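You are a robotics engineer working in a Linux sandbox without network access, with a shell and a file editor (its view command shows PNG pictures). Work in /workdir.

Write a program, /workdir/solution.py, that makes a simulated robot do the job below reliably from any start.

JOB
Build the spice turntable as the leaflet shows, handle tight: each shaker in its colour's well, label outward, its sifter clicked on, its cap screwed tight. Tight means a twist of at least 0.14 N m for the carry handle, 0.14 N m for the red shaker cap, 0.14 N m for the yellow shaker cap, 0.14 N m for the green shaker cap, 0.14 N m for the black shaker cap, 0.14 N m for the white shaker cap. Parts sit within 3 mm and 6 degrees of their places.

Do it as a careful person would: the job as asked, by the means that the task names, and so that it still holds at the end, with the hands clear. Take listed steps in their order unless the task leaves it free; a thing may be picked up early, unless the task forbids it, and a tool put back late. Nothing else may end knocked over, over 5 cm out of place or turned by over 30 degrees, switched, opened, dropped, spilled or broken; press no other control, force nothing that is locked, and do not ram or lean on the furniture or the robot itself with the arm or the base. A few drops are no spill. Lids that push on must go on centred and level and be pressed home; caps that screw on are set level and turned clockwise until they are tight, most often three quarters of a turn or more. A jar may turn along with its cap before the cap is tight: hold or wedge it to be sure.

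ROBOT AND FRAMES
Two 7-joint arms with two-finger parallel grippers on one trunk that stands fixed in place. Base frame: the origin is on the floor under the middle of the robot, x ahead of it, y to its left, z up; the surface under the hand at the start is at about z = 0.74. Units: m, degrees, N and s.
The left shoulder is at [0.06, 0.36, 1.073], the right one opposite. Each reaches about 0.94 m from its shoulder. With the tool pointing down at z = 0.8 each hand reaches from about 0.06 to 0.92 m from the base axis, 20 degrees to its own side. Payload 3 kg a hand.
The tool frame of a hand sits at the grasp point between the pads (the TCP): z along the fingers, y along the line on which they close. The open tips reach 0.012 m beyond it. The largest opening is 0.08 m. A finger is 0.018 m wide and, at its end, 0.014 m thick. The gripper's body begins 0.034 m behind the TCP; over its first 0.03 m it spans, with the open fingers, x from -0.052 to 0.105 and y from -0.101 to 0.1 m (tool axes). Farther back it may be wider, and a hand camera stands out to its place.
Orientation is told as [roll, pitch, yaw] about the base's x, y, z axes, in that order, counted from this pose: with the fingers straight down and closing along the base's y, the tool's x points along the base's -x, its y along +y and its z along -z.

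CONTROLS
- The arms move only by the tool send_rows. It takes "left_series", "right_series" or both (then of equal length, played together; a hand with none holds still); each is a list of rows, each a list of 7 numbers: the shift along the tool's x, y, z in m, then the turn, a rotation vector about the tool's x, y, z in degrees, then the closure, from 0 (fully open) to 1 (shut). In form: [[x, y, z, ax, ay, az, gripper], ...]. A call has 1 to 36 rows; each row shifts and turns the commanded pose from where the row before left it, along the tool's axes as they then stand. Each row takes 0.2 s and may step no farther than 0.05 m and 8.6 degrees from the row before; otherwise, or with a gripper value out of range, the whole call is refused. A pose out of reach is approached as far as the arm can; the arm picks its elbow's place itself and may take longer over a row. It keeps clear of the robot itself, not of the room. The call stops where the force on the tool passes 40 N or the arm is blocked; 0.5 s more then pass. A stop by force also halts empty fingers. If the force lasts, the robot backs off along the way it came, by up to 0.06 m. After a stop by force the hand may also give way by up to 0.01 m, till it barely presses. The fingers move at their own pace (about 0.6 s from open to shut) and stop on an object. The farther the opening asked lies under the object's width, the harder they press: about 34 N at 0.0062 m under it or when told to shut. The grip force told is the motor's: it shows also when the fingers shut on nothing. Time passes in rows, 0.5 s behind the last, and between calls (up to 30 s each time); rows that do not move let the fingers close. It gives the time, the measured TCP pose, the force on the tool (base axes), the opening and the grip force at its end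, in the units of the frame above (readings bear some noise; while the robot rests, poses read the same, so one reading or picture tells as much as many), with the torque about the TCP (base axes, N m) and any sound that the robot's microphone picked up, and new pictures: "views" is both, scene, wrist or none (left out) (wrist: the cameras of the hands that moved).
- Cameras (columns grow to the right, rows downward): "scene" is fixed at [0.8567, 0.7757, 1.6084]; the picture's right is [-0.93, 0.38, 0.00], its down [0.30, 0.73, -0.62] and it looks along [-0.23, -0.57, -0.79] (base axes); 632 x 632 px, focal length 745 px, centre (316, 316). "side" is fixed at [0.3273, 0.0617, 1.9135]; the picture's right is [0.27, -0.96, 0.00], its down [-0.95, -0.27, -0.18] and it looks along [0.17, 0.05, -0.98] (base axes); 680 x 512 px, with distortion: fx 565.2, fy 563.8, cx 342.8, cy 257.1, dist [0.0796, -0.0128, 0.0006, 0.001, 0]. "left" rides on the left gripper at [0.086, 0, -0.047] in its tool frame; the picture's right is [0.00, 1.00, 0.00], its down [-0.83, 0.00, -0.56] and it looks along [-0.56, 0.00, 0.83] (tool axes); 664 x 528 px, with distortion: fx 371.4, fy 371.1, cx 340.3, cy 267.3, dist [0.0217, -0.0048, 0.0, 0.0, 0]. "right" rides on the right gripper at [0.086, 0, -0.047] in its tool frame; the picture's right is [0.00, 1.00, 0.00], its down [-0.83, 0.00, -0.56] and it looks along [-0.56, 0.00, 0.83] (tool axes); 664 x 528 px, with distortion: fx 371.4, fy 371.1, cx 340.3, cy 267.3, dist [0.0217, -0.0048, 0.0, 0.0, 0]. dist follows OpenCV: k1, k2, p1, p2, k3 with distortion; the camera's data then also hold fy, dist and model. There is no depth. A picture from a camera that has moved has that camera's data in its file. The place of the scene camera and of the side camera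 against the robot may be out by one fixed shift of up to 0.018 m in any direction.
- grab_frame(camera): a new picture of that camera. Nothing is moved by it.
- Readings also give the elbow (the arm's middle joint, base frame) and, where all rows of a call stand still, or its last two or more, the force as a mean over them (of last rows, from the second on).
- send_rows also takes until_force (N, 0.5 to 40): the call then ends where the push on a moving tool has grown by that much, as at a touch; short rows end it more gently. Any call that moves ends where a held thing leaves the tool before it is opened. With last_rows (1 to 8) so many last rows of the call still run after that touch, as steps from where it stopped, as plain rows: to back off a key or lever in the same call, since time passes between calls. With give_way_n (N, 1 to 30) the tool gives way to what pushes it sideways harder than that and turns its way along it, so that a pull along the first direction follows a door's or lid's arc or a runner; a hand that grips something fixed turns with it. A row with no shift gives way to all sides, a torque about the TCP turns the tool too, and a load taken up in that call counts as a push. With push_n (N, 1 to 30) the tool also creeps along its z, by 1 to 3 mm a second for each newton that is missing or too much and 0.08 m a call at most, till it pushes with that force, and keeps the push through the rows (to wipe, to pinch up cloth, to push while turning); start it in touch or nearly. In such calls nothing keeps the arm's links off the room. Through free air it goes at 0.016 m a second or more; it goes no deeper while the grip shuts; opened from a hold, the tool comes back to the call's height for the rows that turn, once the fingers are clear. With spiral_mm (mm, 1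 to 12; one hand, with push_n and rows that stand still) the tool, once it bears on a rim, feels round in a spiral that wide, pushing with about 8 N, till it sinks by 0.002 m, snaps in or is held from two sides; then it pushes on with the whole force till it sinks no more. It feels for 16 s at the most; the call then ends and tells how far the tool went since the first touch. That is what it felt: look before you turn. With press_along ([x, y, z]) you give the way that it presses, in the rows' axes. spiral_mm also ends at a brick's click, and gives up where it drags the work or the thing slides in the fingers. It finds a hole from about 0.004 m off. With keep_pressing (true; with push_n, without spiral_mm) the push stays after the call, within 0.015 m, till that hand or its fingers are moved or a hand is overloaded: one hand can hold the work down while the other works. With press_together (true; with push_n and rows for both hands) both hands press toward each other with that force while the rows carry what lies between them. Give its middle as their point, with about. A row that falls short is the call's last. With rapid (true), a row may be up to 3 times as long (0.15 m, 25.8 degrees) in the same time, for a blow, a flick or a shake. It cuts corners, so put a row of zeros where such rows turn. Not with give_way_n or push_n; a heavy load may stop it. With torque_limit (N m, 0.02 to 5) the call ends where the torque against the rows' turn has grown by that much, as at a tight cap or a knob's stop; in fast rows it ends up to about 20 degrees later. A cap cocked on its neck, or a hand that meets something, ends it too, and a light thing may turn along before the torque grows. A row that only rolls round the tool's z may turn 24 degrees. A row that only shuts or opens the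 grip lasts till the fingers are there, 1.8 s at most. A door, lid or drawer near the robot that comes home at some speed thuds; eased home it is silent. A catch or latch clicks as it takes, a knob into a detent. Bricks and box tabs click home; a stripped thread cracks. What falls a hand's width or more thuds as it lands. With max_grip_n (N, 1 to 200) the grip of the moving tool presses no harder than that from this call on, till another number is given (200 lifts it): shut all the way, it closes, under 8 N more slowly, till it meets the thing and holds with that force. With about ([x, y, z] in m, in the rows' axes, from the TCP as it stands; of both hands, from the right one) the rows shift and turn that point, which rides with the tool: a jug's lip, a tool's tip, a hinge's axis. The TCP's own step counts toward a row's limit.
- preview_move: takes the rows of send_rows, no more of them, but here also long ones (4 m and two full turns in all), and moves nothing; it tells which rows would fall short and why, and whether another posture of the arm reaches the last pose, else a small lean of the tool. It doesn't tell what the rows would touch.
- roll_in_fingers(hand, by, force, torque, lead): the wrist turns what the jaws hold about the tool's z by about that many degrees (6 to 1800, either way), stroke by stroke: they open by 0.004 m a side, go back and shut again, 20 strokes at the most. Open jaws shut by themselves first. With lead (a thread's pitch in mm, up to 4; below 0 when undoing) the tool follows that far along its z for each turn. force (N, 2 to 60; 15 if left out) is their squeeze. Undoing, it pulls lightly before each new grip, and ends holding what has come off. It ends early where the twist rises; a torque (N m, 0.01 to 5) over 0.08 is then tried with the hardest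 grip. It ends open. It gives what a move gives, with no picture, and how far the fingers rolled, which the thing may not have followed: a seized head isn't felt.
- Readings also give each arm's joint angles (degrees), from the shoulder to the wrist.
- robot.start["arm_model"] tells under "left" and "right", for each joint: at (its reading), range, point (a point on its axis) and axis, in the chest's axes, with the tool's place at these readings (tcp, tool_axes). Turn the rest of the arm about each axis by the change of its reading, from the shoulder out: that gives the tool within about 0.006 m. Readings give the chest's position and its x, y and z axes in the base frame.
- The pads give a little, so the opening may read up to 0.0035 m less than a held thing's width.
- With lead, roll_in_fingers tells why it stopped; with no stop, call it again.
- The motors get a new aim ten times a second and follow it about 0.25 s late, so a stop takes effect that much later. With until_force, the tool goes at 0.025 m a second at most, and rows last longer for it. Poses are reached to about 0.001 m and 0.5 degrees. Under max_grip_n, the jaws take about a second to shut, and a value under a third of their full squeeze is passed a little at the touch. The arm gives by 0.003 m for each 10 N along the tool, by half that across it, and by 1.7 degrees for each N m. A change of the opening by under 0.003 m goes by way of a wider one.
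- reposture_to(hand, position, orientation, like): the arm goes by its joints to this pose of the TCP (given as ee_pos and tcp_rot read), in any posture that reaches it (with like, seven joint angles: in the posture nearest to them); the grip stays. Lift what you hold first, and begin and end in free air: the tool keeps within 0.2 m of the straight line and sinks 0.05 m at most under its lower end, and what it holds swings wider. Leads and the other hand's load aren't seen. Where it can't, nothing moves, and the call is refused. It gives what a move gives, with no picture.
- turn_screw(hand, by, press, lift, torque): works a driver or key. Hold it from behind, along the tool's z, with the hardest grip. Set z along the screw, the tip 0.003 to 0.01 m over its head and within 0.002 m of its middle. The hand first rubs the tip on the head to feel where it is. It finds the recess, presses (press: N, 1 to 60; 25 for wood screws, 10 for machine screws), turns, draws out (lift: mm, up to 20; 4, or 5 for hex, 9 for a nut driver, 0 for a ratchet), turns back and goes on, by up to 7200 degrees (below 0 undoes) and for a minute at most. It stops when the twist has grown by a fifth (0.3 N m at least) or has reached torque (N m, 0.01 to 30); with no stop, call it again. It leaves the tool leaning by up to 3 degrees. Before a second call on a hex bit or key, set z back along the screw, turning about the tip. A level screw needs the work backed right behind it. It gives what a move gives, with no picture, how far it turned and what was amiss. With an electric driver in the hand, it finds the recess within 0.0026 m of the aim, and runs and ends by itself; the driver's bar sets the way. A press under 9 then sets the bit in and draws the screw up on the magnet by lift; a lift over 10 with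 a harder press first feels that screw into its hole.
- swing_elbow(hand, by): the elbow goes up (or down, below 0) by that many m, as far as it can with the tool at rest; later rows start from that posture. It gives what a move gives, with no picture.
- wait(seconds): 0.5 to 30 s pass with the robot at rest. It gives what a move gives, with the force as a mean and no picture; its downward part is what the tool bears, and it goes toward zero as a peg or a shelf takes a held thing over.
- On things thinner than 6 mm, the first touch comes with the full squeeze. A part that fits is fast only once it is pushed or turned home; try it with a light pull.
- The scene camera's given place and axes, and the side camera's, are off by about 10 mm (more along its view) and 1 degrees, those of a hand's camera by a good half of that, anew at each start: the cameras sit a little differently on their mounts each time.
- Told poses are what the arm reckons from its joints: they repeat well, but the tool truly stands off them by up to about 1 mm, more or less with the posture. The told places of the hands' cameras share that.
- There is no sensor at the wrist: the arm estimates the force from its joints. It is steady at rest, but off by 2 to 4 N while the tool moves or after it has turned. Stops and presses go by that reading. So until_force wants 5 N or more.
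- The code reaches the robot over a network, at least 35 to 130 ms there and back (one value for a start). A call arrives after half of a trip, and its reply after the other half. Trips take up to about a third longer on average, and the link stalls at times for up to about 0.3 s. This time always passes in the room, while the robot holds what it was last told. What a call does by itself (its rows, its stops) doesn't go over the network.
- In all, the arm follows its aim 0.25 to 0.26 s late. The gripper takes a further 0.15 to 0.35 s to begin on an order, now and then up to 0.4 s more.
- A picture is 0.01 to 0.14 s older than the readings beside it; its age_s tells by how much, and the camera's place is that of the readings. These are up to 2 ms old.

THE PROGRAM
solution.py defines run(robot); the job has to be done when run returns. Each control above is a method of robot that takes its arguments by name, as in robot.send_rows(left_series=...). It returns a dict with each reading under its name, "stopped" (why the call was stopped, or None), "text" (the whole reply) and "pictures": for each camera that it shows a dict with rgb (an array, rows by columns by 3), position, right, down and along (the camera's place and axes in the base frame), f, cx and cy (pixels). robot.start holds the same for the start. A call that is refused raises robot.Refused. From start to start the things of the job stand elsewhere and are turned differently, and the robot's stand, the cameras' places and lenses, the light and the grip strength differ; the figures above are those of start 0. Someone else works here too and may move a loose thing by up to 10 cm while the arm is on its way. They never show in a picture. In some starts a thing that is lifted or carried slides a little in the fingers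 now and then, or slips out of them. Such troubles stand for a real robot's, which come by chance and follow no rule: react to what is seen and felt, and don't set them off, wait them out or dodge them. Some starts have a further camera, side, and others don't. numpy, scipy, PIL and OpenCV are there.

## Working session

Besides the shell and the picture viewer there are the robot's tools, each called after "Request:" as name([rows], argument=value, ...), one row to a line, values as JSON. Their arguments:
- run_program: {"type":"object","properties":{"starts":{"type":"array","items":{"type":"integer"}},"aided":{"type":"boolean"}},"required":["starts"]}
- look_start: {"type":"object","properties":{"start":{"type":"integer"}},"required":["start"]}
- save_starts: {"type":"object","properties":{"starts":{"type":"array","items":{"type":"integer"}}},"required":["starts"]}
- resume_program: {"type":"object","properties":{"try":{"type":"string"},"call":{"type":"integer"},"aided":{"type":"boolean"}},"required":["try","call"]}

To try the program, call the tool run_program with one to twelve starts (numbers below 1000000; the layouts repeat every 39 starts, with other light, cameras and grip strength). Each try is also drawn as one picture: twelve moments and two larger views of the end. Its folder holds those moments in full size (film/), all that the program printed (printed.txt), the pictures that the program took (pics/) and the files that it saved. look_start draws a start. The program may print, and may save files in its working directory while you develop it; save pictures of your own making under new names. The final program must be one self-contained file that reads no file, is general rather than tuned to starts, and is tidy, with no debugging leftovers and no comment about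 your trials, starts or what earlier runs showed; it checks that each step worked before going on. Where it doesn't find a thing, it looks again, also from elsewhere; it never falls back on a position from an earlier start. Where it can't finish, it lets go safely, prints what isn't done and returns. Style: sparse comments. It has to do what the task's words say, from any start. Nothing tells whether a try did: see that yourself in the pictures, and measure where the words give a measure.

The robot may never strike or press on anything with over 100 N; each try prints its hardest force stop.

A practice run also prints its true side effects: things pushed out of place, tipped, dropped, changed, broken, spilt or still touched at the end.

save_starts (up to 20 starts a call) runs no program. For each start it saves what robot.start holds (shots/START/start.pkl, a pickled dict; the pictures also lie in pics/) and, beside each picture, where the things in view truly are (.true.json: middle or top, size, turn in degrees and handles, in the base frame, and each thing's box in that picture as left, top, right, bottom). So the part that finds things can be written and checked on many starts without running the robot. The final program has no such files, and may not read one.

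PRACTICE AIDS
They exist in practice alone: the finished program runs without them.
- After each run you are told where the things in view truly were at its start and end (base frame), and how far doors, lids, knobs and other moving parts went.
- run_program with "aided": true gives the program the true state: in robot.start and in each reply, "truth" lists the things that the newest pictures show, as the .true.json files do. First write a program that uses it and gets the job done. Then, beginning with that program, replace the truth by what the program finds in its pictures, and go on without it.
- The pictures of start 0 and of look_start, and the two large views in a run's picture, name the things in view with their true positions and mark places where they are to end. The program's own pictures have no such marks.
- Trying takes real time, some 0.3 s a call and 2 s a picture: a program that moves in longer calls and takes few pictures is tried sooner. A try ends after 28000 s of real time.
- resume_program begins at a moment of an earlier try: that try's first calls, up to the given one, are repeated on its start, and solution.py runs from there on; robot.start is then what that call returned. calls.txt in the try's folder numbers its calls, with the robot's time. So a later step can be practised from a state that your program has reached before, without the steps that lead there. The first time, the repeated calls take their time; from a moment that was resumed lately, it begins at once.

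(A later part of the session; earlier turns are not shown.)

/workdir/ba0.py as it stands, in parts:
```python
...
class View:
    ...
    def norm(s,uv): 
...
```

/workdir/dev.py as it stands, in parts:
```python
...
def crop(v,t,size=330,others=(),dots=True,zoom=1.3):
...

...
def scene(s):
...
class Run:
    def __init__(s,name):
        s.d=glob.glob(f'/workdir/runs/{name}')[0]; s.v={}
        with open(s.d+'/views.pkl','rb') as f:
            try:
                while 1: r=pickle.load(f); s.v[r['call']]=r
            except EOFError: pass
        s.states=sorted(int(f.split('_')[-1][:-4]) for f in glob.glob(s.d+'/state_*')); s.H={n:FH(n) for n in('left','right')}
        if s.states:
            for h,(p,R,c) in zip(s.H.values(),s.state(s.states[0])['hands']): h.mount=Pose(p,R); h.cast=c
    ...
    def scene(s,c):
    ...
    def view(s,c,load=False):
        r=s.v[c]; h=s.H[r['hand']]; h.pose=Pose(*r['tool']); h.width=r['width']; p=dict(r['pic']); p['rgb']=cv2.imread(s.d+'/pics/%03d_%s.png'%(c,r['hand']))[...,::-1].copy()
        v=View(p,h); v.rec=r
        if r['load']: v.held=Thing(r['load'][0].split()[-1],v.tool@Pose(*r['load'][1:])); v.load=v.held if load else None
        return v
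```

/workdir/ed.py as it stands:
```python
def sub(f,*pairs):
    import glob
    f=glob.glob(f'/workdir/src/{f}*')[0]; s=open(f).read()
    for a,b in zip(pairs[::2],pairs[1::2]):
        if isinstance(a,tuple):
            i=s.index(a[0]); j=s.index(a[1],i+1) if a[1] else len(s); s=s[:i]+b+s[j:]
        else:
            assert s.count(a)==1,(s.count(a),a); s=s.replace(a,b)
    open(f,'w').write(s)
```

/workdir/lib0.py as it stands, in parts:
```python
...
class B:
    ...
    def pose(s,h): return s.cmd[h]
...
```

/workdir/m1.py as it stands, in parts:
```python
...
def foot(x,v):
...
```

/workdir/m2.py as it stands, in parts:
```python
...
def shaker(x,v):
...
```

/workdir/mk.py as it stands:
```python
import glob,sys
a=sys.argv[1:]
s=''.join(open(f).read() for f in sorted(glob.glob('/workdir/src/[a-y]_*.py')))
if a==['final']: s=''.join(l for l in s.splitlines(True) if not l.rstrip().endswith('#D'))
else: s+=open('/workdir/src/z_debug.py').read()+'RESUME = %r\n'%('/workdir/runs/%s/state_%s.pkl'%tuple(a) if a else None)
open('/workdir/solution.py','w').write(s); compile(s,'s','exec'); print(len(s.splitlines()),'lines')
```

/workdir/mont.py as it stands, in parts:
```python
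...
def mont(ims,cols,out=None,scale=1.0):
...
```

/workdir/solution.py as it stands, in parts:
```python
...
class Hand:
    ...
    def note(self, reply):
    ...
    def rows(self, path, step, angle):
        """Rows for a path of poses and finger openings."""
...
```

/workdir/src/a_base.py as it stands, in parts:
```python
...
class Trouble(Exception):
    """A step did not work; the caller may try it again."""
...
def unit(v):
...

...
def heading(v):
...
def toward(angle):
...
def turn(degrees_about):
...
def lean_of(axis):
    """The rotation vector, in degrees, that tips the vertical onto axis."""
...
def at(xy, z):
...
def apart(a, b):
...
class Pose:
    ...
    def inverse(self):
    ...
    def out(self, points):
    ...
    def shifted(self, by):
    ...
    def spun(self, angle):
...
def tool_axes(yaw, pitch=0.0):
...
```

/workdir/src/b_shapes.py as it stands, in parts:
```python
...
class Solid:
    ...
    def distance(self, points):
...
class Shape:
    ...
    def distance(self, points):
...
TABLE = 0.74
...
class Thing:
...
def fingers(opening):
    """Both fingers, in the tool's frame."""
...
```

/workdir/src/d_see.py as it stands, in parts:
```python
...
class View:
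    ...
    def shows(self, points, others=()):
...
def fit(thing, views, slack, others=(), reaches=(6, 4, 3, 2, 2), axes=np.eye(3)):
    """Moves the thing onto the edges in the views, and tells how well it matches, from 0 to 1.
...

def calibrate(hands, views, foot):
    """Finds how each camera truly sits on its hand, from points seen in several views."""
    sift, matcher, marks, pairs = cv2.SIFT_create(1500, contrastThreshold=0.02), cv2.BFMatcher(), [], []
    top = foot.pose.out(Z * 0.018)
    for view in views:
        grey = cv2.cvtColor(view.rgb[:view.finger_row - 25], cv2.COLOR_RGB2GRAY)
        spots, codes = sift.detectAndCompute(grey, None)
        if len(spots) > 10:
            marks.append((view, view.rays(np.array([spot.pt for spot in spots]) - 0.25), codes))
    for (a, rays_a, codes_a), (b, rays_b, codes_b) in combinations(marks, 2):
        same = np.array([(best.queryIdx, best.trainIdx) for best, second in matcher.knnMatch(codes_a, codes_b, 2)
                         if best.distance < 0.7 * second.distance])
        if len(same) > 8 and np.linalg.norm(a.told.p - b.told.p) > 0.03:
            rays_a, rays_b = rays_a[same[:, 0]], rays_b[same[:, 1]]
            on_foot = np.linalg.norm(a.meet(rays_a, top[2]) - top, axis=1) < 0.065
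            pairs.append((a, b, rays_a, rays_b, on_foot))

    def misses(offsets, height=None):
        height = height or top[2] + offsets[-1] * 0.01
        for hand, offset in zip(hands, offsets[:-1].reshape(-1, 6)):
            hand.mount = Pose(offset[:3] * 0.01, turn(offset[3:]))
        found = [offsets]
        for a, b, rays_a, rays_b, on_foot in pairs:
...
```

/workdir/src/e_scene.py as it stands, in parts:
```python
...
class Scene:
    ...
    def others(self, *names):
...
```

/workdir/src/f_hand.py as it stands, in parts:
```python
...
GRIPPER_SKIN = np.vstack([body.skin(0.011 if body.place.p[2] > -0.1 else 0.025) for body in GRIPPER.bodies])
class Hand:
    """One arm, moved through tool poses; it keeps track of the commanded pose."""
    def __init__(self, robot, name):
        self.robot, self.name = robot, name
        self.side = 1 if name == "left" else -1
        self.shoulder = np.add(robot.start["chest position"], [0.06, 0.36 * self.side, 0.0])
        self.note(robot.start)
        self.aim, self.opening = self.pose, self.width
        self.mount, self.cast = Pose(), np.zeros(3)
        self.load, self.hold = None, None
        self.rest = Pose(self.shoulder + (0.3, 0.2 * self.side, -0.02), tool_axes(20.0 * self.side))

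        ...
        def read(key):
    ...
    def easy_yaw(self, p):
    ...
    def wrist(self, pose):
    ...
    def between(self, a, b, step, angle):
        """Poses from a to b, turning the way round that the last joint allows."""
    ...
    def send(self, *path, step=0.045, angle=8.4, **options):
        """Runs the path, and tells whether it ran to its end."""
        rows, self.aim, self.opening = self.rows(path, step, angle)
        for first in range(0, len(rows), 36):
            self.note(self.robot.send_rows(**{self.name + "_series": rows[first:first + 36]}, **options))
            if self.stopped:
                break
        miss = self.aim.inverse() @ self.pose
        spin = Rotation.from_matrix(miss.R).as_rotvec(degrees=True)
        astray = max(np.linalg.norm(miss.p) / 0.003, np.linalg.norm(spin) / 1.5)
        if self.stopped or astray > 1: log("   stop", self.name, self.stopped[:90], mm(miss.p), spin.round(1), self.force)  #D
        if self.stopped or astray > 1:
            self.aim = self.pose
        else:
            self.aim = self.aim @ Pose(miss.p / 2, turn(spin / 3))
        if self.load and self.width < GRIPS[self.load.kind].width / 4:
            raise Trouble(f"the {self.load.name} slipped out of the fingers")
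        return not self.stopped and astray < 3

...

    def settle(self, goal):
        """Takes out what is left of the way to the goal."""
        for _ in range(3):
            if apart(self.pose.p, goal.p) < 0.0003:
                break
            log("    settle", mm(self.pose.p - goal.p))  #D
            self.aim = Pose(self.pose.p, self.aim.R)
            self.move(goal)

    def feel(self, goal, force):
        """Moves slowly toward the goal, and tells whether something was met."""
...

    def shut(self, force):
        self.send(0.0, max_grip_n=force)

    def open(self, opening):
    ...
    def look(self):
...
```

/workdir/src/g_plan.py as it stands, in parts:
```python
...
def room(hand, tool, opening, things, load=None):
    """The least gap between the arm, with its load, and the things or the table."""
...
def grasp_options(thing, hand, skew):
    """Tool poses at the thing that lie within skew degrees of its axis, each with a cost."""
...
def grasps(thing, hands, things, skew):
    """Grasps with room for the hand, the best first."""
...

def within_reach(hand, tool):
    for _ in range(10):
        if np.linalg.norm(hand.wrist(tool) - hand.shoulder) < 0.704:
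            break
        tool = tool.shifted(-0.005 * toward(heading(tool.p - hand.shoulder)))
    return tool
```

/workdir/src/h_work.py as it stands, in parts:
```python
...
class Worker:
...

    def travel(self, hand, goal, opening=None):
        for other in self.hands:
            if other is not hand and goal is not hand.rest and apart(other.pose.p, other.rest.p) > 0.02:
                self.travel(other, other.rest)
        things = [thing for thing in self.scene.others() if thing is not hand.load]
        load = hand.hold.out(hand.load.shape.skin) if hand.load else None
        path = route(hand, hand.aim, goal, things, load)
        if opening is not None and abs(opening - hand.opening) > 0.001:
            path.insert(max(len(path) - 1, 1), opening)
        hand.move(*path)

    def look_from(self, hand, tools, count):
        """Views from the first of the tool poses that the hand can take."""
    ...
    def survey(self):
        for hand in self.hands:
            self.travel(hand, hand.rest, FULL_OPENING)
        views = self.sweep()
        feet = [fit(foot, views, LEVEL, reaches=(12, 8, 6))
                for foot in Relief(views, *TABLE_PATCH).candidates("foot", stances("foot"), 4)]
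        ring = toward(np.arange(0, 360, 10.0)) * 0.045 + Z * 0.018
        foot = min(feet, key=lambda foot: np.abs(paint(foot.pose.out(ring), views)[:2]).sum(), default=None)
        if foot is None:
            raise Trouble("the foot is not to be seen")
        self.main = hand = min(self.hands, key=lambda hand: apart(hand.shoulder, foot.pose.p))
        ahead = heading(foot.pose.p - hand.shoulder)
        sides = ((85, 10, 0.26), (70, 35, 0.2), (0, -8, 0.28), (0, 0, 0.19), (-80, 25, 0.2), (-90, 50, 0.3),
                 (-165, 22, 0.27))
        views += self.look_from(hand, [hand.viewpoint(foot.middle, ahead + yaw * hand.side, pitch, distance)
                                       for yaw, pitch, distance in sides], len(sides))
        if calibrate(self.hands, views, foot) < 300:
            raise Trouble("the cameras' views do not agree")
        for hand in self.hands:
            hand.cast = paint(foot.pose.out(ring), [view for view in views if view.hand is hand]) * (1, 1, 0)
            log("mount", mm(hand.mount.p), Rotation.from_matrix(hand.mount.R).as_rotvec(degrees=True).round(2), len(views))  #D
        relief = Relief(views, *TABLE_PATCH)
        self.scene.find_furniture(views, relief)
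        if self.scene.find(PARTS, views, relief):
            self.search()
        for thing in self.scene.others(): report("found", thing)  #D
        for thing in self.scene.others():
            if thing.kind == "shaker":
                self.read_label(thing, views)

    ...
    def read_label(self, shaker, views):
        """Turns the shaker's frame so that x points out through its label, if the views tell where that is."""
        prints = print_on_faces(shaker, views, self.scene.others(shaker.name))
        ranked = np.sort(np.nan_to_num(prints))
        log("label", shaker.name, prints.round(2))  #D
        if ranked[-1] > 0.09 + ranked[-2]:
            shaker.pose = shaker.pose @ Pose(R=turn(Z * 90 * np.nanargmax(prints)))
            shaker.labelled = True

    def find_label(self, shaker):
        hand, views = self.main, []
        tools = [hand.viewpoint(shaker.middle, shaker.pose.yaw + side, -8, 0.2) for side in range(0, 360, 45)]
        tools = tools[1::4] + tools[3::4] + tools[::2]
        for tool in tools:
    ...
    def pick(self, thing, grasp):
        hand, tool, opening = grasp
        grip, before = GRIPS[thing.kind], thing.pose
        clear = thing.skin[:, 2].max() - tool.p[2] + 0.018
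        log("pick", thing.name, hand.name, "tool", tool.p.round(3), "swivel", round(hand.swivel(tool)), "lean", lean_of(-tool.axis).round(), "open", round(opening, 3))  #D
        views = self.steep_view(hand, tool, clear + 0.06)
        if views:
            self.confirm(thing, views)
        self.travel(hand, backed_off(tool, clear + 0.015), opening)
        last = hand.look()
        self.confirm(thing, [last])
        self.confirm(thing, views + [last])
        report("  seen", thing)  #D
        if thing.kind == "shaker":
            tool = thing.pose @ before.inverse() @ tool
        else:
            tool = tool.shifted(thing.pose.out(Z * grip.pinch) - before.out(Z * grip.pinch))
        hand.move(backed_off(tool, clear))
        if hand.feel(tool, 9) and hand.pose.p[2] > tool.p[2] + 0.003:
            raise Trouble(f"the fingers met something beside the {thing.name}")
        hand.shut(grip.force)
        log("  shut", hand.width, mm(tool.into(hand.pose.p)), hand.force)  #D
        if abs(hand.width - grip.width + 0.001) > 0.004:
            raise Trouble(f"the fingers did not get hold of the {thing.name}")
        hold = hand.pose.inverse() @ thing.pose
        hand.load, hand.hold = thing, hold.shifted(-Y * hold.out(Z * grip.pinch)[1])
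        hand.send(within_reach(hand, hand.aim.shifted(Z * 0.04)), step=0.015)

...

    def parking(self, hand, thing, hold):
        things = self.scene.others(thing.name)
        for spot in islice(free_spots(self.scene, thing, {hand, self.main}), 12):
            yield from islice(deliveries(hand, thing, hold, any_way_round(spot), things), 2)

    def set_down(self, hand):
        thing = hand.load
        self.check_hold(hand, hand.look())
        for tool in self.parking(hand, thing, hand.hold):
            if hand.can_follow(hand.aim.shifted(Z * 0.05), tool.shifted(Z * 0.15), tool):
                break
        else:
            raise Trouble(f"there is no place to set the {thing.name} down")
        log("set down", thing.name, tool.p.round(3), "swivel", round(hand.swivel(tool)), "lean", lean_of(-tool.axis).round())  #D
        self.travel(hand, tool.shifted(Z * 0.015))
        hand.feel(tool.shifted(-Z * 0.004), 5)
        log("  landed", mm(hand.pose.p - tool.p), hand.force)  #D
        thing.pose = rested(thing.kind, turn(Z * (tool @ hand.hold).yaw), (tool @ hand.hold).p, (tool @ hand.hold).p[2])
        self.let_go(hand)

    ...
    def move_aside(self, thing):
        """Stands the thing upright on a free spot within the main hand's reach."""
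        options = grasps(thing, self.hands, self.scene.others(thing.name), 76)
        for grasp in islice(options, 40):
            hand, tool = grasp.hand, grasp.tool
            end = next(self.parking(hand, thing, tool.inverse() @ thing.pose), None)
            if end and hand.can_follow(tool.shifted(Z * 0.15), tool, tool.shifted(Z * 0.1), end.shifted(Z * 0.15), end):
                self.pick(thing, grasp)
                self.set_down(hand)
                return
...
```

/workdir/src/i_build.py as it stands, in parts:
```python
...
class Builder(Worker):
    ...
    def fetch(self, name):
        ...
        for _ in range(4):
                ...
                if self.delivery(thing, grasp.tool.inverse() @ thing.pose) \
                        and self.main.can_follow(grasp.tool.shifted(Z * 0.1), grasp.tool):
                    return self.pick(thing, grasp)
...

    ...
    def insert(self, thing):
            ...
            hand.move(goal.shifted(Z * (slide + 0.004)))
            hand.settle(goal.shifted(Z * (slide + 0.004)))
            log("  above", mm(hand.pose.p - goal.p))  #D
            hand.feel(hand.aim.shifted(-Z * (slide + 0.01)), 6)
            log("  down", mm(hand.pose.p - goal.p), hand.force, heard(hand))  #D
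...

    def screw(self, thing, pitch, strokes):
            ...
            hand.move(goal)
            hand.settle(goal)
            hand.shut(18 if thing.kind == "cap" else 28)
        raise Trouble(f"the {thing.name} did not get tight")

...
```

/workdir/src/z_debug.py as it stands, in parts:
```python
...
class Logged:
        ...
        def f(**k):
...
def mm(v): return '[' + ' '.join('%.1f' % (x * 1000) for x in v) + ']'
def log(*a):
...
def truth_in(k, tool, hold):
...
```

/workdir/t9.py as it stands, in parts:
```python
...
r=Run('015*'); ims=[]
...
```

View /workdir/start0/pics/000_scene.png

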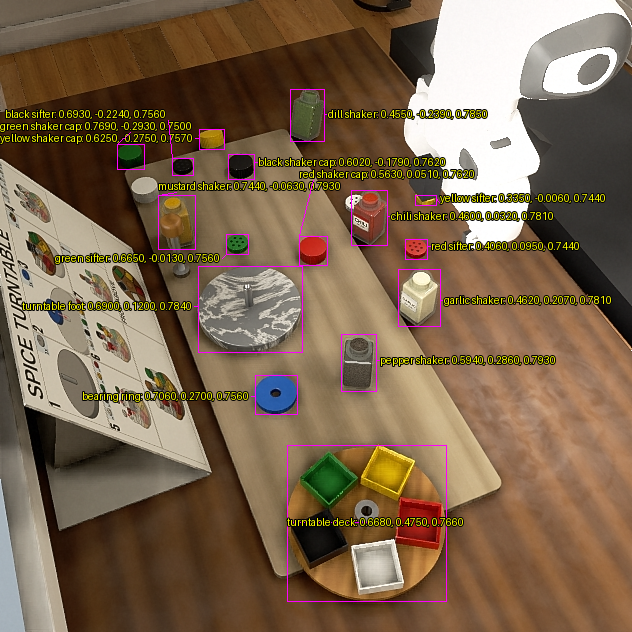

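```bash
cd /workdir && python3 - <<'E'
s=open('dev.py').read()
s=s.replace("p['rgb']=cv2.imread(s.d+'/pics/%03d_%s.png'%(c,r['hand']))","p['rgb']=cv2.imread(s.files[c])")
s=s.replace("        s.states=sorted(","        fs=sorted((f for f in glob.glob(s.d+'/pics/*.png') if f.endswith(('left.png','right.png'))),key=lambda f:int(os.path.basename(f).split('_')[0])); s.files=dict(zip(sorted(s.v),fs[-len(s.v):]))\n        s.states=sorted(")
open('dev.py','w').write(s)
E
cat t9.py; cat mont.py; python3 t9.py; sed -n 28,75p runs/015_start11/log.txt | cut -c1-190
```

```text
from dev import *
r=Run('015*'); ims=[]
for c in (62,125,148,192,257,289):
    v=r.view(c); ims.append(crop(v,v.held,540,zoom=1.15))
mont(ims,3,'v/o.png')
import sys,cv2,numpy as np
def mont(ims,cols,out=None,scale=1.0):
    h=max(i.shape[0] for i in ims); w=max(i.shape[1] for i in ims)
    rows=(len(ims)+cols-1)//cols
    M=np.zeros((rows*h,cols*w,3),np.uint8)
    for k,i in enumerate(ims): M[k//cols*h:k//cols*h+i.shape[0],k%cols*w:k%cols*w+i.shape[1]]=i
    if scale!=1: M=cv2.resize(M,None,fx=scale,fy=scale,interpolation=cv2.INTER_CUBIC if scale>1 else cv2.INTER_AREA)
    if out: cv2.imwrite(out,M)
    return M
if __name__=='__main__':
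    ims=[]
    for f in sys.argv[4:]:
        i=cv2.imread(f); cv2.putText(i,f.split('/')[-1][:-4],(4,18),0,0.6,(255,0,255),2); ims.append(i)
    mont(ims,int(sys.argv[2]),sys.argv[1],float(sys.argv[3]))
49 46 label white shaker [-0.  0. nan nan]
49 46 label green shaker [0.   0.01  nan  nan]
49 46 label black shaker [0.01 0.    nan 0.01]
50 46    preview right hand would fall short: row 4, 5, 6, 7, 8, 9 (row 4: the arm would meet the other arm; short by 0.016 m and 3.0 degrees; another posture of the a
51 46    preview right hand would fall short: row 4, 5, 6, 7, 8, 9 (row 4: the arm would meet the other arm; short by 0.027 m and 4.0 degrees; another posture of the a
52 46    preview right hand would fall short: row 5, 6, 7, 8, 9 (row 5: the arm would meet the other arm; short by 0.112 m and 0.0 degrees; another posture of the arm 
53 46 pick red shaker left tool [0.573 0.085 0.808] swivel -18 lean [ 5. -0.  0.] open 0.058
55 78   confirm red shaker [1.1 -0.0 0.0] 0.58 1
57 80   confirm red shaker [-0.3 0.2 0.0] 0.58 1
57 80   confirm red shaker [0.2 -0.2 0.0] 0.57 2
57 80   seen red shaker [0.574 0.086 0.793] tilt 0 match 0.57 err [-0.4 0.7 0.1] tilt 0 dyaw 1
60 84   shut 0.0418 [-0.0 0.4 0.2] [-1.1 -0.2  1.4]
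62 86   hold red shaker expected [-4.8 -0.1 55.5] change [0.1 0.1 -1.8] [-0.  -2.1  0.8] 0.58 0.58 true-exp ('[0.1 0.3 0.7]', 0)
63 86 set down red shaker [0.349 0.129 0.794] swivel -6 lean [ 7. -0.  0.]
65 91    stop left stopped in row 4 (left hand): the force on the tool changed by as much as was asked; the c [1.2 -0.8 -6.5] [ 0.1 -0.3  0.1] [3.1 1.4 2.8]
65 91   landed [-0.9 0.4 2.6] [3.1 1.4 2.8]
67 93 checkpoint
68 93 pick ring left tool [0.739 0.306 0.766] swivel 4 lean [ 0. -0.  0.] open 0.072
70 97   confirm ring [-0.6 0.5 -0.0] 0.84 1
72 98   confirm ring [0.3 -0.1 0.0] 0.87 1
72 98   confirm ring [-0.2 0.1 0.1] 0.85 2
72 98   seen ring [0.739 0.306 0.757] tilt 0 match 0.85 err [-1.0 1.4 1.2] tilt 0 dyaw 0
75 102   shut 0.0536 [0.3 -0.2 0.7] [ 0.5 -0.8 -0.5]
80 107   hold ring expected [-0.4 0.0 12.8] change [0.2 0.6 -0.4] [ 0.  -0.4  0.1] 0.82 0.82 true-exp ('[-1.4 -0.4 0.2]', 0)
80 107   base foot [-0.4 0.6 0.0] 0.1 0.71 2
80 107   base foot [0.689 0.171 0.783] tilt 0 match 0.71 err [-1.0 1.4 -1.1] tilt 0 dyaw -0
81 108     settle [-0.3 0.8 0.1]
82 109   above [0.2 -0.0 48.3]
83 112    stop left stopped in row 12 (left hand): the force on the tool changed by as much as was asked; the  [0.1 -0.3 -8.0] [-0.1  0.1  0.1] [-0.2 -0.5  1.8]
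83 112   down [-0.1 -0.2 1.7] [-0.2 -0.5  1.8] []
86 114   placed [0.5 -0.7 1.1] ring [0.69  0.171 0.775] tilt 0 match 0.88 err [-0.5 1.7 1.0] tilt 0 dyaw -0
86 114 checkpoint
87 114 pick deck left tool [0.618 0.477 0.776] swivel 4 lean [-0. -0.  0.] open 0.038
89 117   confirm deck [-1.0 0.7 -0.1] 0.78 1
91 119   confirm deck [0.3 -0.4 -0.0] 0.81 1
91 119   confirm deck [-0.1 0.2 0.0] 0.76 2
91 119   seen deck [0.617 0.477 0.767] tilt 0 match 0.76 err [-1.4 1.2 1.1] tilt 0 dyaw 0
94 122   shut 0.0277 [0.2 -0.0 -0.3] [ 0.  -0.4  1.5]
97 127   hold deck expected [-0.3 -0.0 23.3] change [0.2 0.3 0.4] [ 0.  -0.   0.2] 0.7 0.7 true-exp ('[-1.8 0.4 1.0]', 0)
98 128   above [-0.2 -0.1 40.5]
99 131    stop left stopped in row 10 (left hand): the force on the tool changed by as much as was asked; the  [-0.5 0.2 -6.9] [ 0.  -0.1  0.2] [-1.  -1.4 -3. ]
99 131   down [0.4 -0.3 1.2] [-1.  -1.4 -3. ] []
102 133   placed [0.7 -0.0 1.6] deck [0.69  0.171 0.794] tilt 0 match 0.81 err [-1.3 1.4 1.0] tilt 0 dyaw -1
106 136   base deck [1.2 -0.9 0.2] 0.2 0.7 2
106 136   base deck [0.69  0.17  0.793] tilt 0 match 0.70 err [-0.8 0.5 -0.4] tilt 0 dyaw -1
106 136 checkpoint
108 139   confirm green shaker [0.1 0.8 0.0] 0.46 1
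108 139 label green shaker [ 0.  0. nan nan]
```

View /workdir/v/o.png

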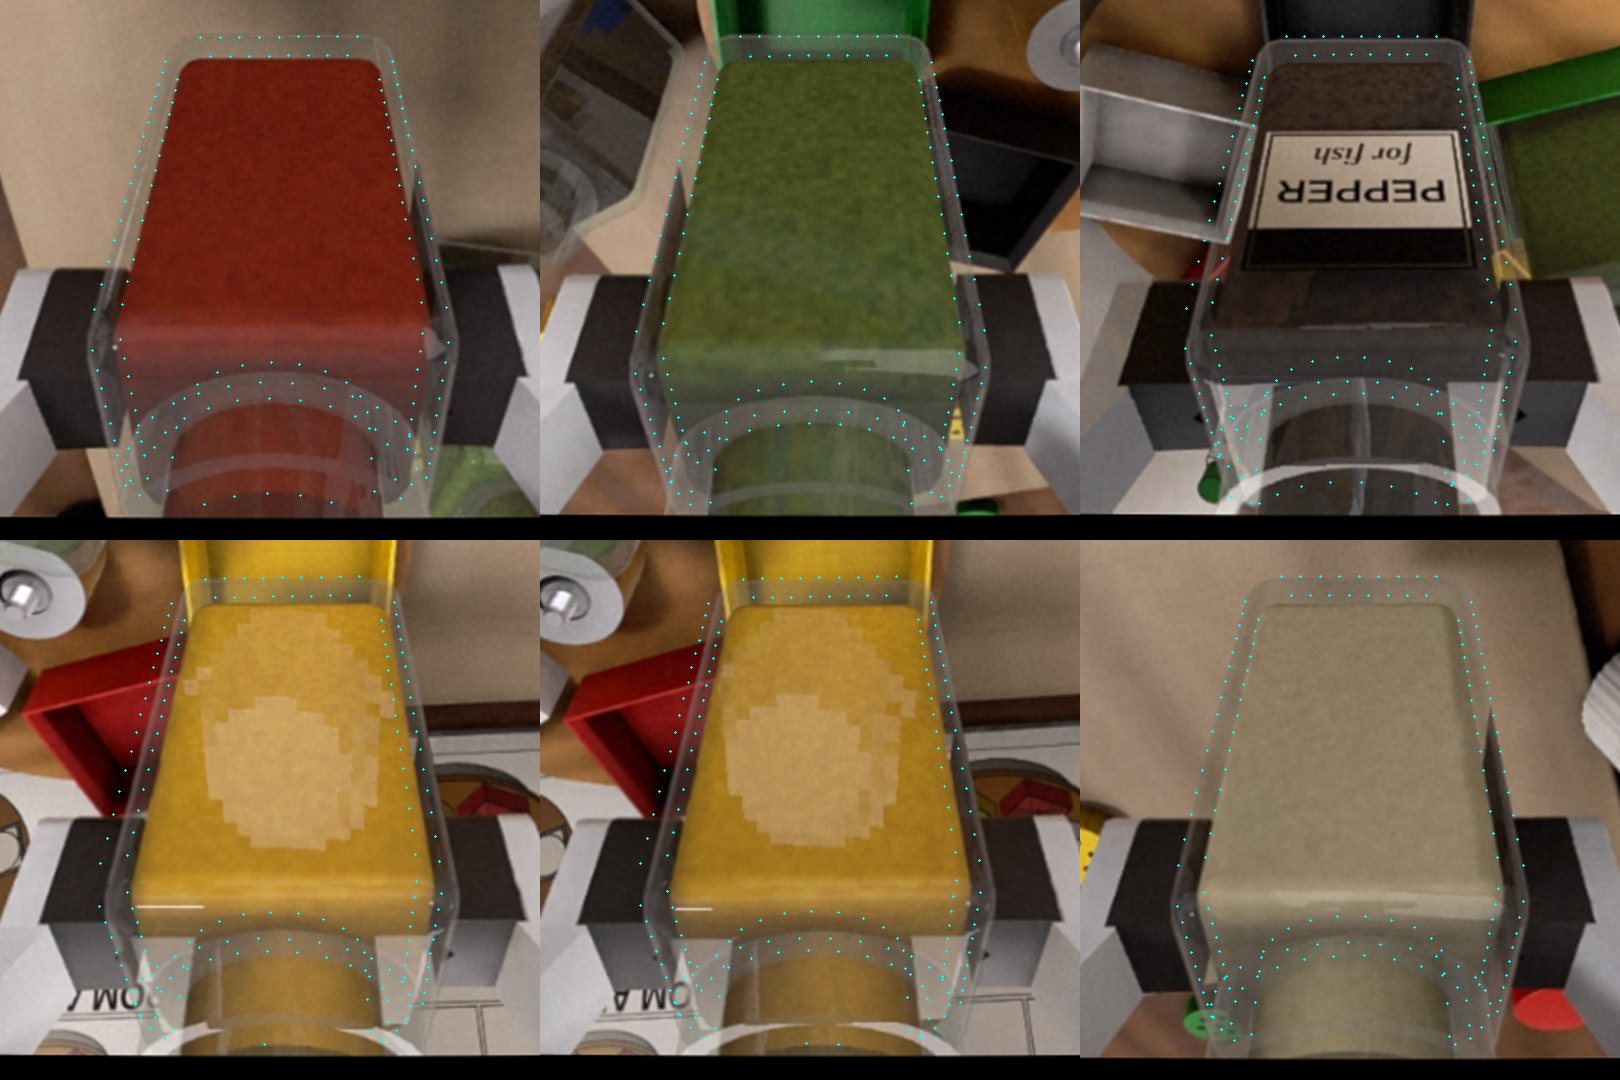

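```bash
cd /workdir && python3 - <<'E'
from ed import sub
sub('f_',
 ('    def settle(','    def shut('),'''    def feel(self, goal, force, slow=0.004):
        """Moves toward the goal, over the last stretch slowly, and tells whether something was met."""
        way = self.aim.p - goal.p
        near = goal.shifted(unit(way) * min(slow, np.linalg.norm(way)))
        self.send(near, *self.between(near, goal, 0.0015, 8), step=0.005, until_force=force)
        return bool(self.stopped)

''',
 'Pose(miss.p / 2, turn(spin / 3))','Pose(miss.p / 3, turn(spin / 3))')
sub('h_',
 ('    def travel(','        things = [thing'),'''    def make_way(self, hand):
        for other in self.hands:
            if other is not hand and apart(other.pose.p, other.rest.p) > 0.02:
                self.travel(other, other.rest)

    def can_follow(self, hand, *path):
        if all(pose.tilt > 168 for pose in path):
            return True
        self.make_way(hand)
        return hand.can_follow(*path)

    def travel(self, hand, goal, opening=None):
        if goal is not hand.rest:
            self.make_way(hand)
''',
 ('        ahead = heading(foot.pose.p - hand.shoulder)','        if calibrate('),'''        over = foot.pose.p - 0.04 * toward(heading(foot.pose.p - hand.shoulder))
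        for height, swivels in ((0.24, (135, 45, -45, -135)), (0.115, (-135, -45, 45, 135))):
            tool = within_reach(hand, Pose(at(over, TABLE + height), tool_axes(hand.easy_yaw(over))), 0.006)
            views += self.look_from(hand, [tool.spun(swivel) for swivel in swivels], 4)
''',
 'if hand.can_follow(hand.aim','if self.can_follow(hand, hand.aim',
 'if end and hand.can_follow(tool.shifted(Z * 0.15), tool, tool.shifted(Z * 0.1), end.shifted(Z * 0.15), end):',
 'if end and self.can_follow(hand, tool.shifted(Z * 0.15), tool, tool.shifted(Z * 0.1),\n                                       end.shifted(Z * 0.15), end):',
 ('        hand.send(within_reach(hand, hand.aim.shifted(Z * 0.04)), step=0.015)','    def parking('),'''        hand.first_sight = sight_of_load(hand.look(), thing.kind, hand.hold, 0.3)
        hand.send(within_reach(hand, hand.aim.shifted(Z * 0.04)), step=0.015)

    def check_hold(self, hand, view):
        """Measures how far the load has slid in the fingers since they shut."""
        thing, (first, quality) = hand.load, hand.first_sight
        hold, match = sight_of_load(view, thing.kind, first, 0.3)
        log("  hold", thing.name, mm(first.p - hand.hold.p), mm(hold.p - first.p), Rotation.from_matrix(hold.R @ first.R.T).as_rotvec(degrees=True).round(1), round(quality, 2), round(match, 2), "true-exp", truth_in(thing, view.tool, hand.hold))  #D
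        if match < 0.75 * quality or np.linalg.norm(hold.p - first.p) > 0.001:
            starts = [Pose((x / 1000, 0, z / 1000), turn(Y * pitch)) @ first
                      for x, z, pitch in product((0, -3, 3), (0, 3, 6, 9), (0, -6, 6))]
            hold, match = max((sight_of_load(view, thing.kind, start, 2) for start in starts), key=itemgetter(1))
            log("  SLID", mm(hold.p - first.p), Rotation.from_matrix(hold.R @ first.R.T).as_rotvec(degrees=True).round(1), round(match, 2))  #D
            if match < 0.6 * quality:
                raise Trouble(f"the {thing.name} does not sit well in the fingers")
            hand.hold, hand.first_sight = hold @ first.inverse() @ hand.hold, (hold, match)
        view.load = Thing(thing.kind, view.tool @ hand.hold)

''',
 '''        if ranked[-1] > 0.09 + ranked[-2]:
            shaker.pose = shaker.pose @ Pose(R=turn(Z * 90 * np.nanargmax(prints)))
            shaker.labelled = True
''','''        if ranked[-1] > 0.09 + ranked[-2]:
            side = np.nanargmax(prints)
        elif ranked[-1] < 0.03 and np.isnan(prints).sum() == 1:
            side = np.isnan(prints).argmax()
        else:
            return
        shaker.pose, shaker.labelled = shaker.pose @ Pose(R=turn(Z * 90 * side)), True
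''')
sub('f_','self.load, self.hold = None, None','self.load, self.hold, self.first_sight = None, None, None')
sub('g_',('def within_reach(',''),'''def within_reach(hand, tool, spare=0.004):
    for _ in range(20):
        if np.linalg.norm(hand.wrist(tool) - hand.shoulder) < 0.708 - spare:
            break
        tool = tool.shifted(-0.005 * toward(heading(tool.p - hand.shoulder)))
    return tool


''')
sub('d_','def calibrate(','''def sight_of_load(view, kind, hold, slack):
    """Where the view shows a held part in the tool's frame, and how well it matches there."""
    view.load = None
    seen = fit(Thing(kind, view.tool @ hold), [view], np.multiply((1, 1, 1, 0.1, 1.5, 1.5), slack),
               axes=view.tool.R, reaches=(4, 3, 2, 2))
    return view.tool.inverse() @ seen.pose, seen.match


def calibrate(''',
'''            rays_a, rays_b = rays_a[same[:, 0]], rays_b[same[:, 1]]
''','''            rolled = np.linalg.norm(a.tool.p - b.tool.p) < 0.005
            same = same[::len(same) // (400 if rolled else 30) + 1]
            rays_a, rays_b = rays_a[same[:, 0]], rays_b[same[:, 1]]
''')
sub('i_','self.main.can_follow(grasp.tool','self.can_follow(self.main, grasp.tool',
'            hand.settle(goal.shifted(Z * (slide + 0.004)))\n','',
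'            hand.settle(goal)\n','',
'hand.feel(hand.aim.shifted(-Z * (slide + 0.01)), 6)','hand.feel(goal.shifted(-Z * 0.005), 6, 0.008)')
E
python3 mk.py 015_start11 336; sed -n 334,338p runs/015_start11/calls.txt
```

```text
1437 lines
334 376.6 s send_rows
335 377.7 s send_rows
336 377.8 s grab_frame
337 378.1 s preview_move
338 381.1 s send_rows
```

Request:
resume_program(try="015_start11", call=336, aided=true)

```text
start 11: the program ran to its end; ended at 433 s after 38 calls; force stops 0; side effects: none; picture: runs/016_start11/film.png
truly, at the start (base frame, m): turntable foot middle [0.69, 0.17, 0.784], turned -90.0 degrees; bearing ring middle [0.74, 0.305, 0.756], turned -90.0 degrees; turntable deck middle [0.618, 0.476, 0.766], turned 121.0 degrees; chili shaker middle [0.574, 0.085, 0.793], turned 88.0 degrees; mustard shaker middle [0.454, 0.284, 0.781], turned 83.0 degrees; dill shaker middle [0.629, -0.015, 0.793], turned -12.0 degrees; pepper shaker middle [0.552, 0.181, 0.793], turned -76.0 degrees; garlic shaker middle [0.742, -0.018, 0.793], turned 70.0 degrees; red sifter middle [0.655, -0.215, 0.754], turned 92.0 degrees; red shaker cap middle [0.743, -0.27, 0.75], turned 165.0 degrees; yellow sifter middle [0.607, -0.094, 0.756], turned 46.0 degrees; yellow shaker cap middle [0.454, 0.032, 0.75], turned -89.0 degrees; green sifter middle [0.579, -0.254, 0.744], turned 173.0 degrees; green shaker cap middle [0.559, -0.002, 0.762], turned 97.0 degrees; black sifter middle [0.894, -0.099, 0.744], turned 30.0 degrees; black shaker cap middle [0.477, -0.182, 0.757], turned -122.0 degrees
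truly, at the end (base frame, m): turntable foot middle [0.69, 0.17, 0.784], turned -90.0 degrees; bearing ring middle [0.69, 0.169, 0.774], turned -89.0 degrees; turntable deck middle [0.69, 0.171, 0.793], turned 103.0 degrees; chili shaker middle [0.751, 0.186, 0.827], turned 103.0 degrees; mustard shaker middle [0.695, 0.232, 0.827], turned 177.0 degrees; dill shaker middle [0.634, 0.195, 0.827], turned -112.0 degrees; pepper shaker middle [0.65, 0.123, 0.827], turned -41.0 degrees; garlic shaker middle [0.723, 0.119, 0.827], turned 31.0 degrees; red sifter middle [0.655, -0.215, 0.754], turned 92.0 degrees; red shaker cap middle [0.743, -0.27, 0.75], turned 165.0 degrees; yellow sifter middle [0.607, -0.094, 0.756], turned 45.0 degrees; yellow shaker cap middle [0.454, 0.032, 0.75], turned -89.0 degrees; green sifter middle [0.634, 0.195, 0.867], turned -83.0 degrees; green shaker cap middle [0.559, -0.002, 0.762], turned 97.0 degrees; black sifter middle [0.894, -0.099, 0.744], turned 30.0 degrees; black shaker cap middle [0.476, -0.182, 0.757], turned -122.0 degrees
Stopped: the black sifter could not be fitted
Not done: ['red sifter', 'yellow sifter', 'black sifter', 'white sifter', 'red cap', 'yellow cap', 'green cap', 'black cap', 'white cap', 'handle']
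sim 433.1 real 403 cpu 4 calls 374
```

```bash
cd /workdir && cut -c1-210 runs/016_start11/log.txt
```

```text
336 0 checkpoint
336 0 pick green sifter right tool [ 0.578 -0.253  0.753] swivel 3 lean [-0. -0.  0.] open 0.05
337 382    stop left  [-2.0 -1.7 -1.9] [-0.1  0.1  0.1] [0.6 0.4 2. ]
339 385   confirm green sifter [0.4 -1.6 -0.0] 0.89 1
341 387   confirm green sifter [-0.3 -0.1 -0.0] 0.93 1
341 387   confirm green sifter [0.2 0.1 -0.1] 0.89 2
341 387   seen green sifter [ 0.578 -0.255  0.745] tilt 0 match 0.89 err [-0.5 -1.1 0.5] tilt 0 dyaw -0
344 391   shut 0.0334 [0.4 0.1 0.2] [-0.9 -0.1 -0.4]
347 393   hold green sifter [-0.0 -0.5 0.0] [-0.0 -0.3 0.0] [ 0. -0. -0.] 0.78 0.84 true-exp ('[-1.4 -0.2 -0.2]', 0)
347 393 set down green sifter [ 0.349 -0.13   0.753] swivel 6 lean [ 0. -0.  0.]
349 398    stop right stopped in row 6 (right hand): the force on the tool changed by as much as was asked; the  [0.5 0.3 -4.0] [-0.3  0.  -0.2] [-0.8 -0.1  1.2]
349 398   landed [-0.3 -0.5 0.0] [-0.8 -0.1  1.2]
351 400 pick green sifter left tool [ 0.349 -0.129  0.753] swivel -1 lean [0. 0. 0.] open 0.05
352 403    stop right  [3.7 -1.0 -0.6] [-0.4  0.1  0.2] [3.4 2.5 0. ]
354 408   confirm green sifter [-0.2 2.1 0.0] 0.91 1
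356 409   confirm green sifter [-0.4 -0.6 0.0] 0.88 1
356 409   confirm green sifter [0.3 0.5 0.1] 0.81 2
356 409   seen green sifter [ 0.349 -0.127  0.745] tilt 0 match 0.81 err [-0.2 1.6 0.6] tilt 0 dyaw -0
359 413   shut 0.0334 [0.3 0.3 -0.3] [ 0.2 -1.8  0. ]
365 420   hold green sifter [-0.2 -0.0 -0.4] [-0.1 0.6 -0.2] [ 0.  -0.1  0. ] 0.84 0.83 true-exp ('[-1.4 0.3 0.1]', 0)
365 420   base deck [0.1 -0.5 0.0] 0.2 0.59 2
365 420   base deck [0.69  0.172 0.794] tilt 0 match 0.59 err [-0.3 0.7 1.0] tilt 0 dyaw 0
365 420   base green shaker [0.3 0.2 -0.0] -0.0 0.45 2
365 420   base green shaker [0.633 0.196 0.828] tilt 0 match 0.45 err [-0.3 0.7 0.9] tilt 0 dyaw -1
366 421   above [0.4 -1.5 9.6]
367 423    stop left stopped in row 8 (left hand): the force on the tool changed by as much as was asked; the c [-0.3 -0.5 -4.2] [ 0.1 -0.1 -0.3] [ 2.  -0.4  2.2]
367 423   down [-0.1 -0.6 -0.8] [ 2.  -0.4  2.2] ['heard: snap']
370 426   placed [-0.1 0.1 0.0] green sifter [0.633 0.196 0.867] tilt 0 match 0.87 err [-1.4 0.8 0.4] tilt 0 dyaw -0
370 426 checkpoint
370 426 TROUBLE there is no way to take hold of the black sifter
372 428 TROUBLE there is no way to take hold of the black sifter
372 428 TROUBLE there is no way to take hold of the black sifter
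372 428 TROUBLE there is no way to take hold of the black sifter
374 433 END
```

```bash
cd /workdir && cat > t10.py <<'E'
from dev import *
r=Run('015*'); S=r.scene(336)
class FR: start={'chest position':[0,0,1.073],'text':''}
for n in ('left','right'): FR.start.update({n+'_tcp_rot':[0,0,0],n+'_ee_pos':[.5,.3 if n=='left' else -.3,1],n+'_wrist_force':[0,0,0],n+'_torque':[0,0,0],n+'_gripper_width':.08})
H=[Hand(FR,n) for n in ('left','right')]
k=S['black sifter']; print(k.pose.p,k.pose.tilt)
for o in S.others(k.name):
    d=o.distance(k.skin).min()
    if d<.1: print(o.name,round(d,3),o.pose.p)
opts=[o for h in H for o in grasp_options(k,h,76)]; print(len(opts))
gs=list(islice(grasps(k,H,S.others(k.name),76),10)); print(len(gs))
for g in gs: print(g.hand.name,g.tool.p,lean_of(-g.tool.axis),g.opening)
opts.sort(key=lambda o:o[0])
for c,h,t in opts[:20]: print(round(c,2),h.name,t.p,lean_of(-t.axis).round(),round(room(h,t,.04,S.others(k.name)),4),round(k.distance(t.out(GRIPPER_SKIN)).min(),4), t.out(fingers(.04).skin)[:,2].min().round(4))
E
python3 t10.py
```

```text
[ 0.8926 -0.0986  0.7414] 0.0002046449785451994
board 0.087 [0.6393 0.1705 0.74  ]
leaflet 0.056 [0.8997 0.1844 0.8668]
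white cap 0.048 [ 0.8032 -0.0988  0.7482]
208
0
4.06 right [ 0.888  -0.1013  0.7528] [ 20. -35.   0.] -1.0 0.0286 0.7378
4.13 right [ 0.8875 -0.1     0.7528] [ 10. -39.   0.] -1.0 0.0286 0.7378
4.56 right [ 0.8875 -0.1015  0.7523] [ 23. -39.   0.] -1.0 0.0277 0.7374
4.63 right [ 0.887  -0.1001  0.7523] [ 12. -43.   0.] -1.0 0.0277 0.7374
4.66 right [ 0.888  -0.1013  0.7543] [ 20. -35.   0.] -1.0 0.0297 0.7393
4.73 right [ 0.8868 -0.0986  0.7523] [  0. -45.   0.] -1.0 0.0277 0.7374
4.73 right [ 0.8875 -0.1     0.7543] [ 10. -39.   0.] -1.0 0.0297 0.7393
5.02 right [ 0.8881 -0.1031  0.7517] [ 35. -35.   0.] -1.0 0.0271 0.7371
5.04 right [ 0.8875 -0.1     0.7528] [ 10. -39.   0.] -1.0 0.0286 0.7378
5.06 right [ 0.8871 -0.1018  0.7517] [ 25. -43.   0.] -1.0 0.0271 0.7371
5.13 right [ 0.8865 -0.1002  0.7517] [ 13. -48.   0.] -1.0 0.0271 0.7371
5.16 right [ 0.8875 -0.1015  0.7538] [ 23. -39.   0.] -1.0 0.0288 0.7389
5.23 right [ 0.8863 -0.0986  0.7517] [  0. -50.   0.] -1.0 0.0271 0.7371
5.23 right [ 0.887  -0.1001  0.7538] [ 12. -43.   0.] -1.0 0.0288 0.7389
5.26 right [ 0.888  -0.1013  0.7558] [ 20. -35.   0.] -0.0283 0.0309 0.7408
5.29 right [ 0.888  -0.1013  0.7528] [ 20. -35.   0.] -1.0 0.0286 0.7378
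5.32 right [ 0.8868 -0.0986  0.7523] [  0. -45.   0.] -1.0 0.0277 0.7374
5.33 right [ 0.8868 -0.0986  0.7538] [  0. -45.   0.] -1.0 0.0288 0.7389
5.33 right [ 0.8875 -0.1     0.7558] [ 10. -39.   0.] -0.0283 0.0309 0.7408
5.52 right [ 0.8878 -0.1034  0.7512] [ 39. -39.   0.] -1.0 0.0266 0.7369
```

View /workdir/runs/015_start11/pics/000_side.png

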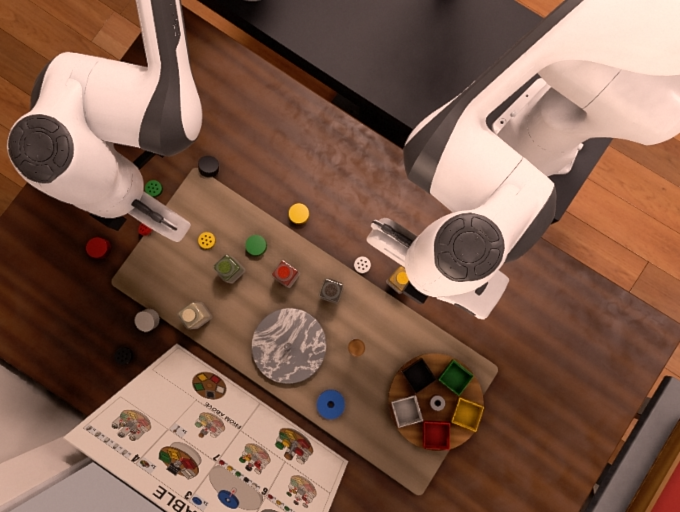

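```bash
cd /workdir && cat >> dev.py <<'E'
class FR: start={'chest position':[0,0,1.073],'text':''}
for n in ('left','right'): FR.start.update({n+'_tcp_rot':[0,0,0],n+'_ee_pos':[.5,.3 if n=='left' else -.3,1],n+'_wrist_force':[0,0,0],n+'_torque':[0,0,0],n+'_gripper_width':.08})
HANDS=[Hand(FR,n) for n in ('left','right')]
E
cat > t10.py <<'E'
from dev import *
r=Run('015*'); S=r.scene(336); H=HANDS
k=S['black sifter']
gs=list(islice(grasps(k,H,S.others(k.name,'white cap'),76),5)); print(len(gs))
for g in gs: print(g.hand.name,g.tool.p,lean_of(-g.tool.axis),g.opening)
V=[r.view(c) for c in r.v if c<50]; w=S['white cap']; print(w.pose.p,w.pose.tilt)
V=[v for v in V if v.shows(w.skin).mean()>.9]
mont([crop(v,w,260,zoom=2.5) for v in V][:12],6,'v/o.png')
E
python3 t10.py; grep found runs/015_start11/log.txt | cut -c1-120
```

```text
5
right [ 0.888  -0.1013  0.7558] [ 20.0136 -34.6332   0.    ] 0.05
right [ 0.888  -0.1013  0.7573] [ 20.0136 -34.6332   0.    ] 0.05
right [ 0.8875 -0.1015  0.7568] [ 22.5153 -38.9623   0.    ] 0.05
right [ 0.8906 -0.0998  0.7558] [ 22.5153 -38.9623   0.    ] 0.05
right [ 0.888  -0.1013  0.7558] [ 20.0136 -34.6332   0.    ] 0.04
[ 0.8032 -0.0988  0.7482] 17.23599067161214
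49 46 found board [0.639 0.17  0.746] tilt 0 match 0.61
49 46 found leaflet [0.9   0.184 0.867] tilt 55 match 0.63
49 46 found foot [0.689 0.171 0.783] tilt 0 match 0.63 err [-0.6 0.7 -1.1] tilt 0 dyaw -0
49 46 found deck [0.618 0.477 0.767] tilt 0 match 0.54 err [-0.5 0.8 1.2] tilt 0 dyaw 0
49 46 found ring [0.739 0.306 0.757] tilt 0 match 0.76 err [-0.5 1.0 1.1] tilt 0 dyaw 0
49 46 found red cap [ 0.742 -0.27   0.751] tilt 0 match 0.80 err [-0.6 0.5 0.7] tilt 0 dyaw -0
49 46 found yellow cap [0.453 0.032 0.751] tilt 0 match 0.61 err [-0.7 0.1 0.7] tilt 0 dyaw 0
49 46 found green cap [ 0.558 -0.002  0.762] tilt 0 match 0.67 err [-1.0 0.3 0.0] tilt 0 dyaw -0
49 46 found white cap [ 0.806 -0.099  0.758] tilt 17 match 0.66
49 46 found black cap [ 0.476 -0.182  0.757] tilt 21 match 0.65 err [-1.3 0.5 -0.4] tilt 23 dyaw 0
49 46 found handle [0.614 0.282 0.809] tilt 0 match 0.58
49 46 found yellow sifter [ 0.606 -0.094  0.757] tilt 0 match 0.64 err [-0.8 0.0 1.0] tilt 0 dyaw 0
49 46 found green sifter [ 0.578 -0.253  0.745] tilt 0 match 0.75 err [-0.8 0.5 0.6] tilt 0 dyaw -0
49 46 found white sifter [0.468 0.203 0.746] tilt 0 match 0.55
49 46 found black sifter [ 0.893 -0.099  0.746] tilt 0 match 0.73 err [-1.4 0.4 1.9] tilt 0 dyaw 0
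49 46 found red sifter [ 0.654 -0.214  0.754] tilt 37 match 0.64 err [-0.6 0.9 0.1] tilt 39 dyaw -0
49 46 found yellow shaker [0.453 0.284 0.782] tilt 0 match 0.56 err [-0.6 0.0 0.7] tilt 0 dyaw 91
49 46 found red shaker [0.573 0.086 0.793] tilt 0 match 0.47 err [-1.4 0.6 0.1] tilt 0 dyaw 1
49 46 found white shaker [ 0.741 -0.018  0.794] tilt 0 match 0.51 err [-1.0 -0.0 0.6] tilt 0 dyaw 90
49 46 found green shaker [ 0.628 -0.015  0.793] tilt 0 match 0.46 err [-1.1 0.3 0.4] tilt 0 dyaw -179
49 46 found black shaker [0.551 0.182 0.793] tilt 0 match 0.45 err [-1.2 1.1 0.2] tilt 0 dyaw -180
175 209 refound yellow shaker [0.453 0.284 0.781] tilt 0 match 0.57 err [-0.4 0.3 0.3] tilt 0 dyaw 89
240 271 refound yellow shaker [0.427 0.355 0.782] tilt 0 match 0.63 err [-0.3 0.2 0.6] tilt 0 dyaw -0
```

```bash
cd /workdir && python3 mk.py && cat >> solution.py <<'E'

def run(robot):
    h = Hand(robot, 'left'); rng = np.random.default_rng(1)
    def raw(tag, *path, step=0.045, angle=8.4, **o):
        rows, h.aim, h.opening = h.rows(path, step, angle)
        h.note(robot.send_rows(left_series=rows, **o))
        log(tag, len(rows), mm(h.pose.p - h.aim.p), Rotation.from_matrix(h.pose.R @ h.aim.R.T).as_rotvec(degrees=True).round(2), h.stopped[:30])
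    def wait():
        h.note(robot.wait(seconds=1.0)); log('   wait', mm(h.pose.p - h.aim.p), Rotation.from_matrix(h.pose.R @ h.aim.R.T).as_rotvec(degrees=True).round(2))
    A = Pose((.68, .2, .98), tool_axes(-40)); B = Pose((.4, -.05, .98), tool_axes(-80))
    for i in range(4):
        raw('A', A); wait(); raw('B', B); wait()
    for i in range(3):
        raw('rA', A, step=.07, angle=16, rapid=True); wait(); raw('zero', A); raw('rB', B, B, step=.07, angle=16, rapid=True); wait()
    raw('A', A)
    for i in range(6): raw('zero', A)
    for i in range(4):
        raw('dn', A.shifted(-Z * .02)); raw('up', A)
    for i in range(4):
        raw('fdn', A.shifted(-Z * .02), step=.005, until_force=8); raw('sup', A, step=.005)
    for i in range(3):
        raw('roll+', A.spun(120)); raw('roll-', A.spun(-120))
E
```

```text
1437 lines
```

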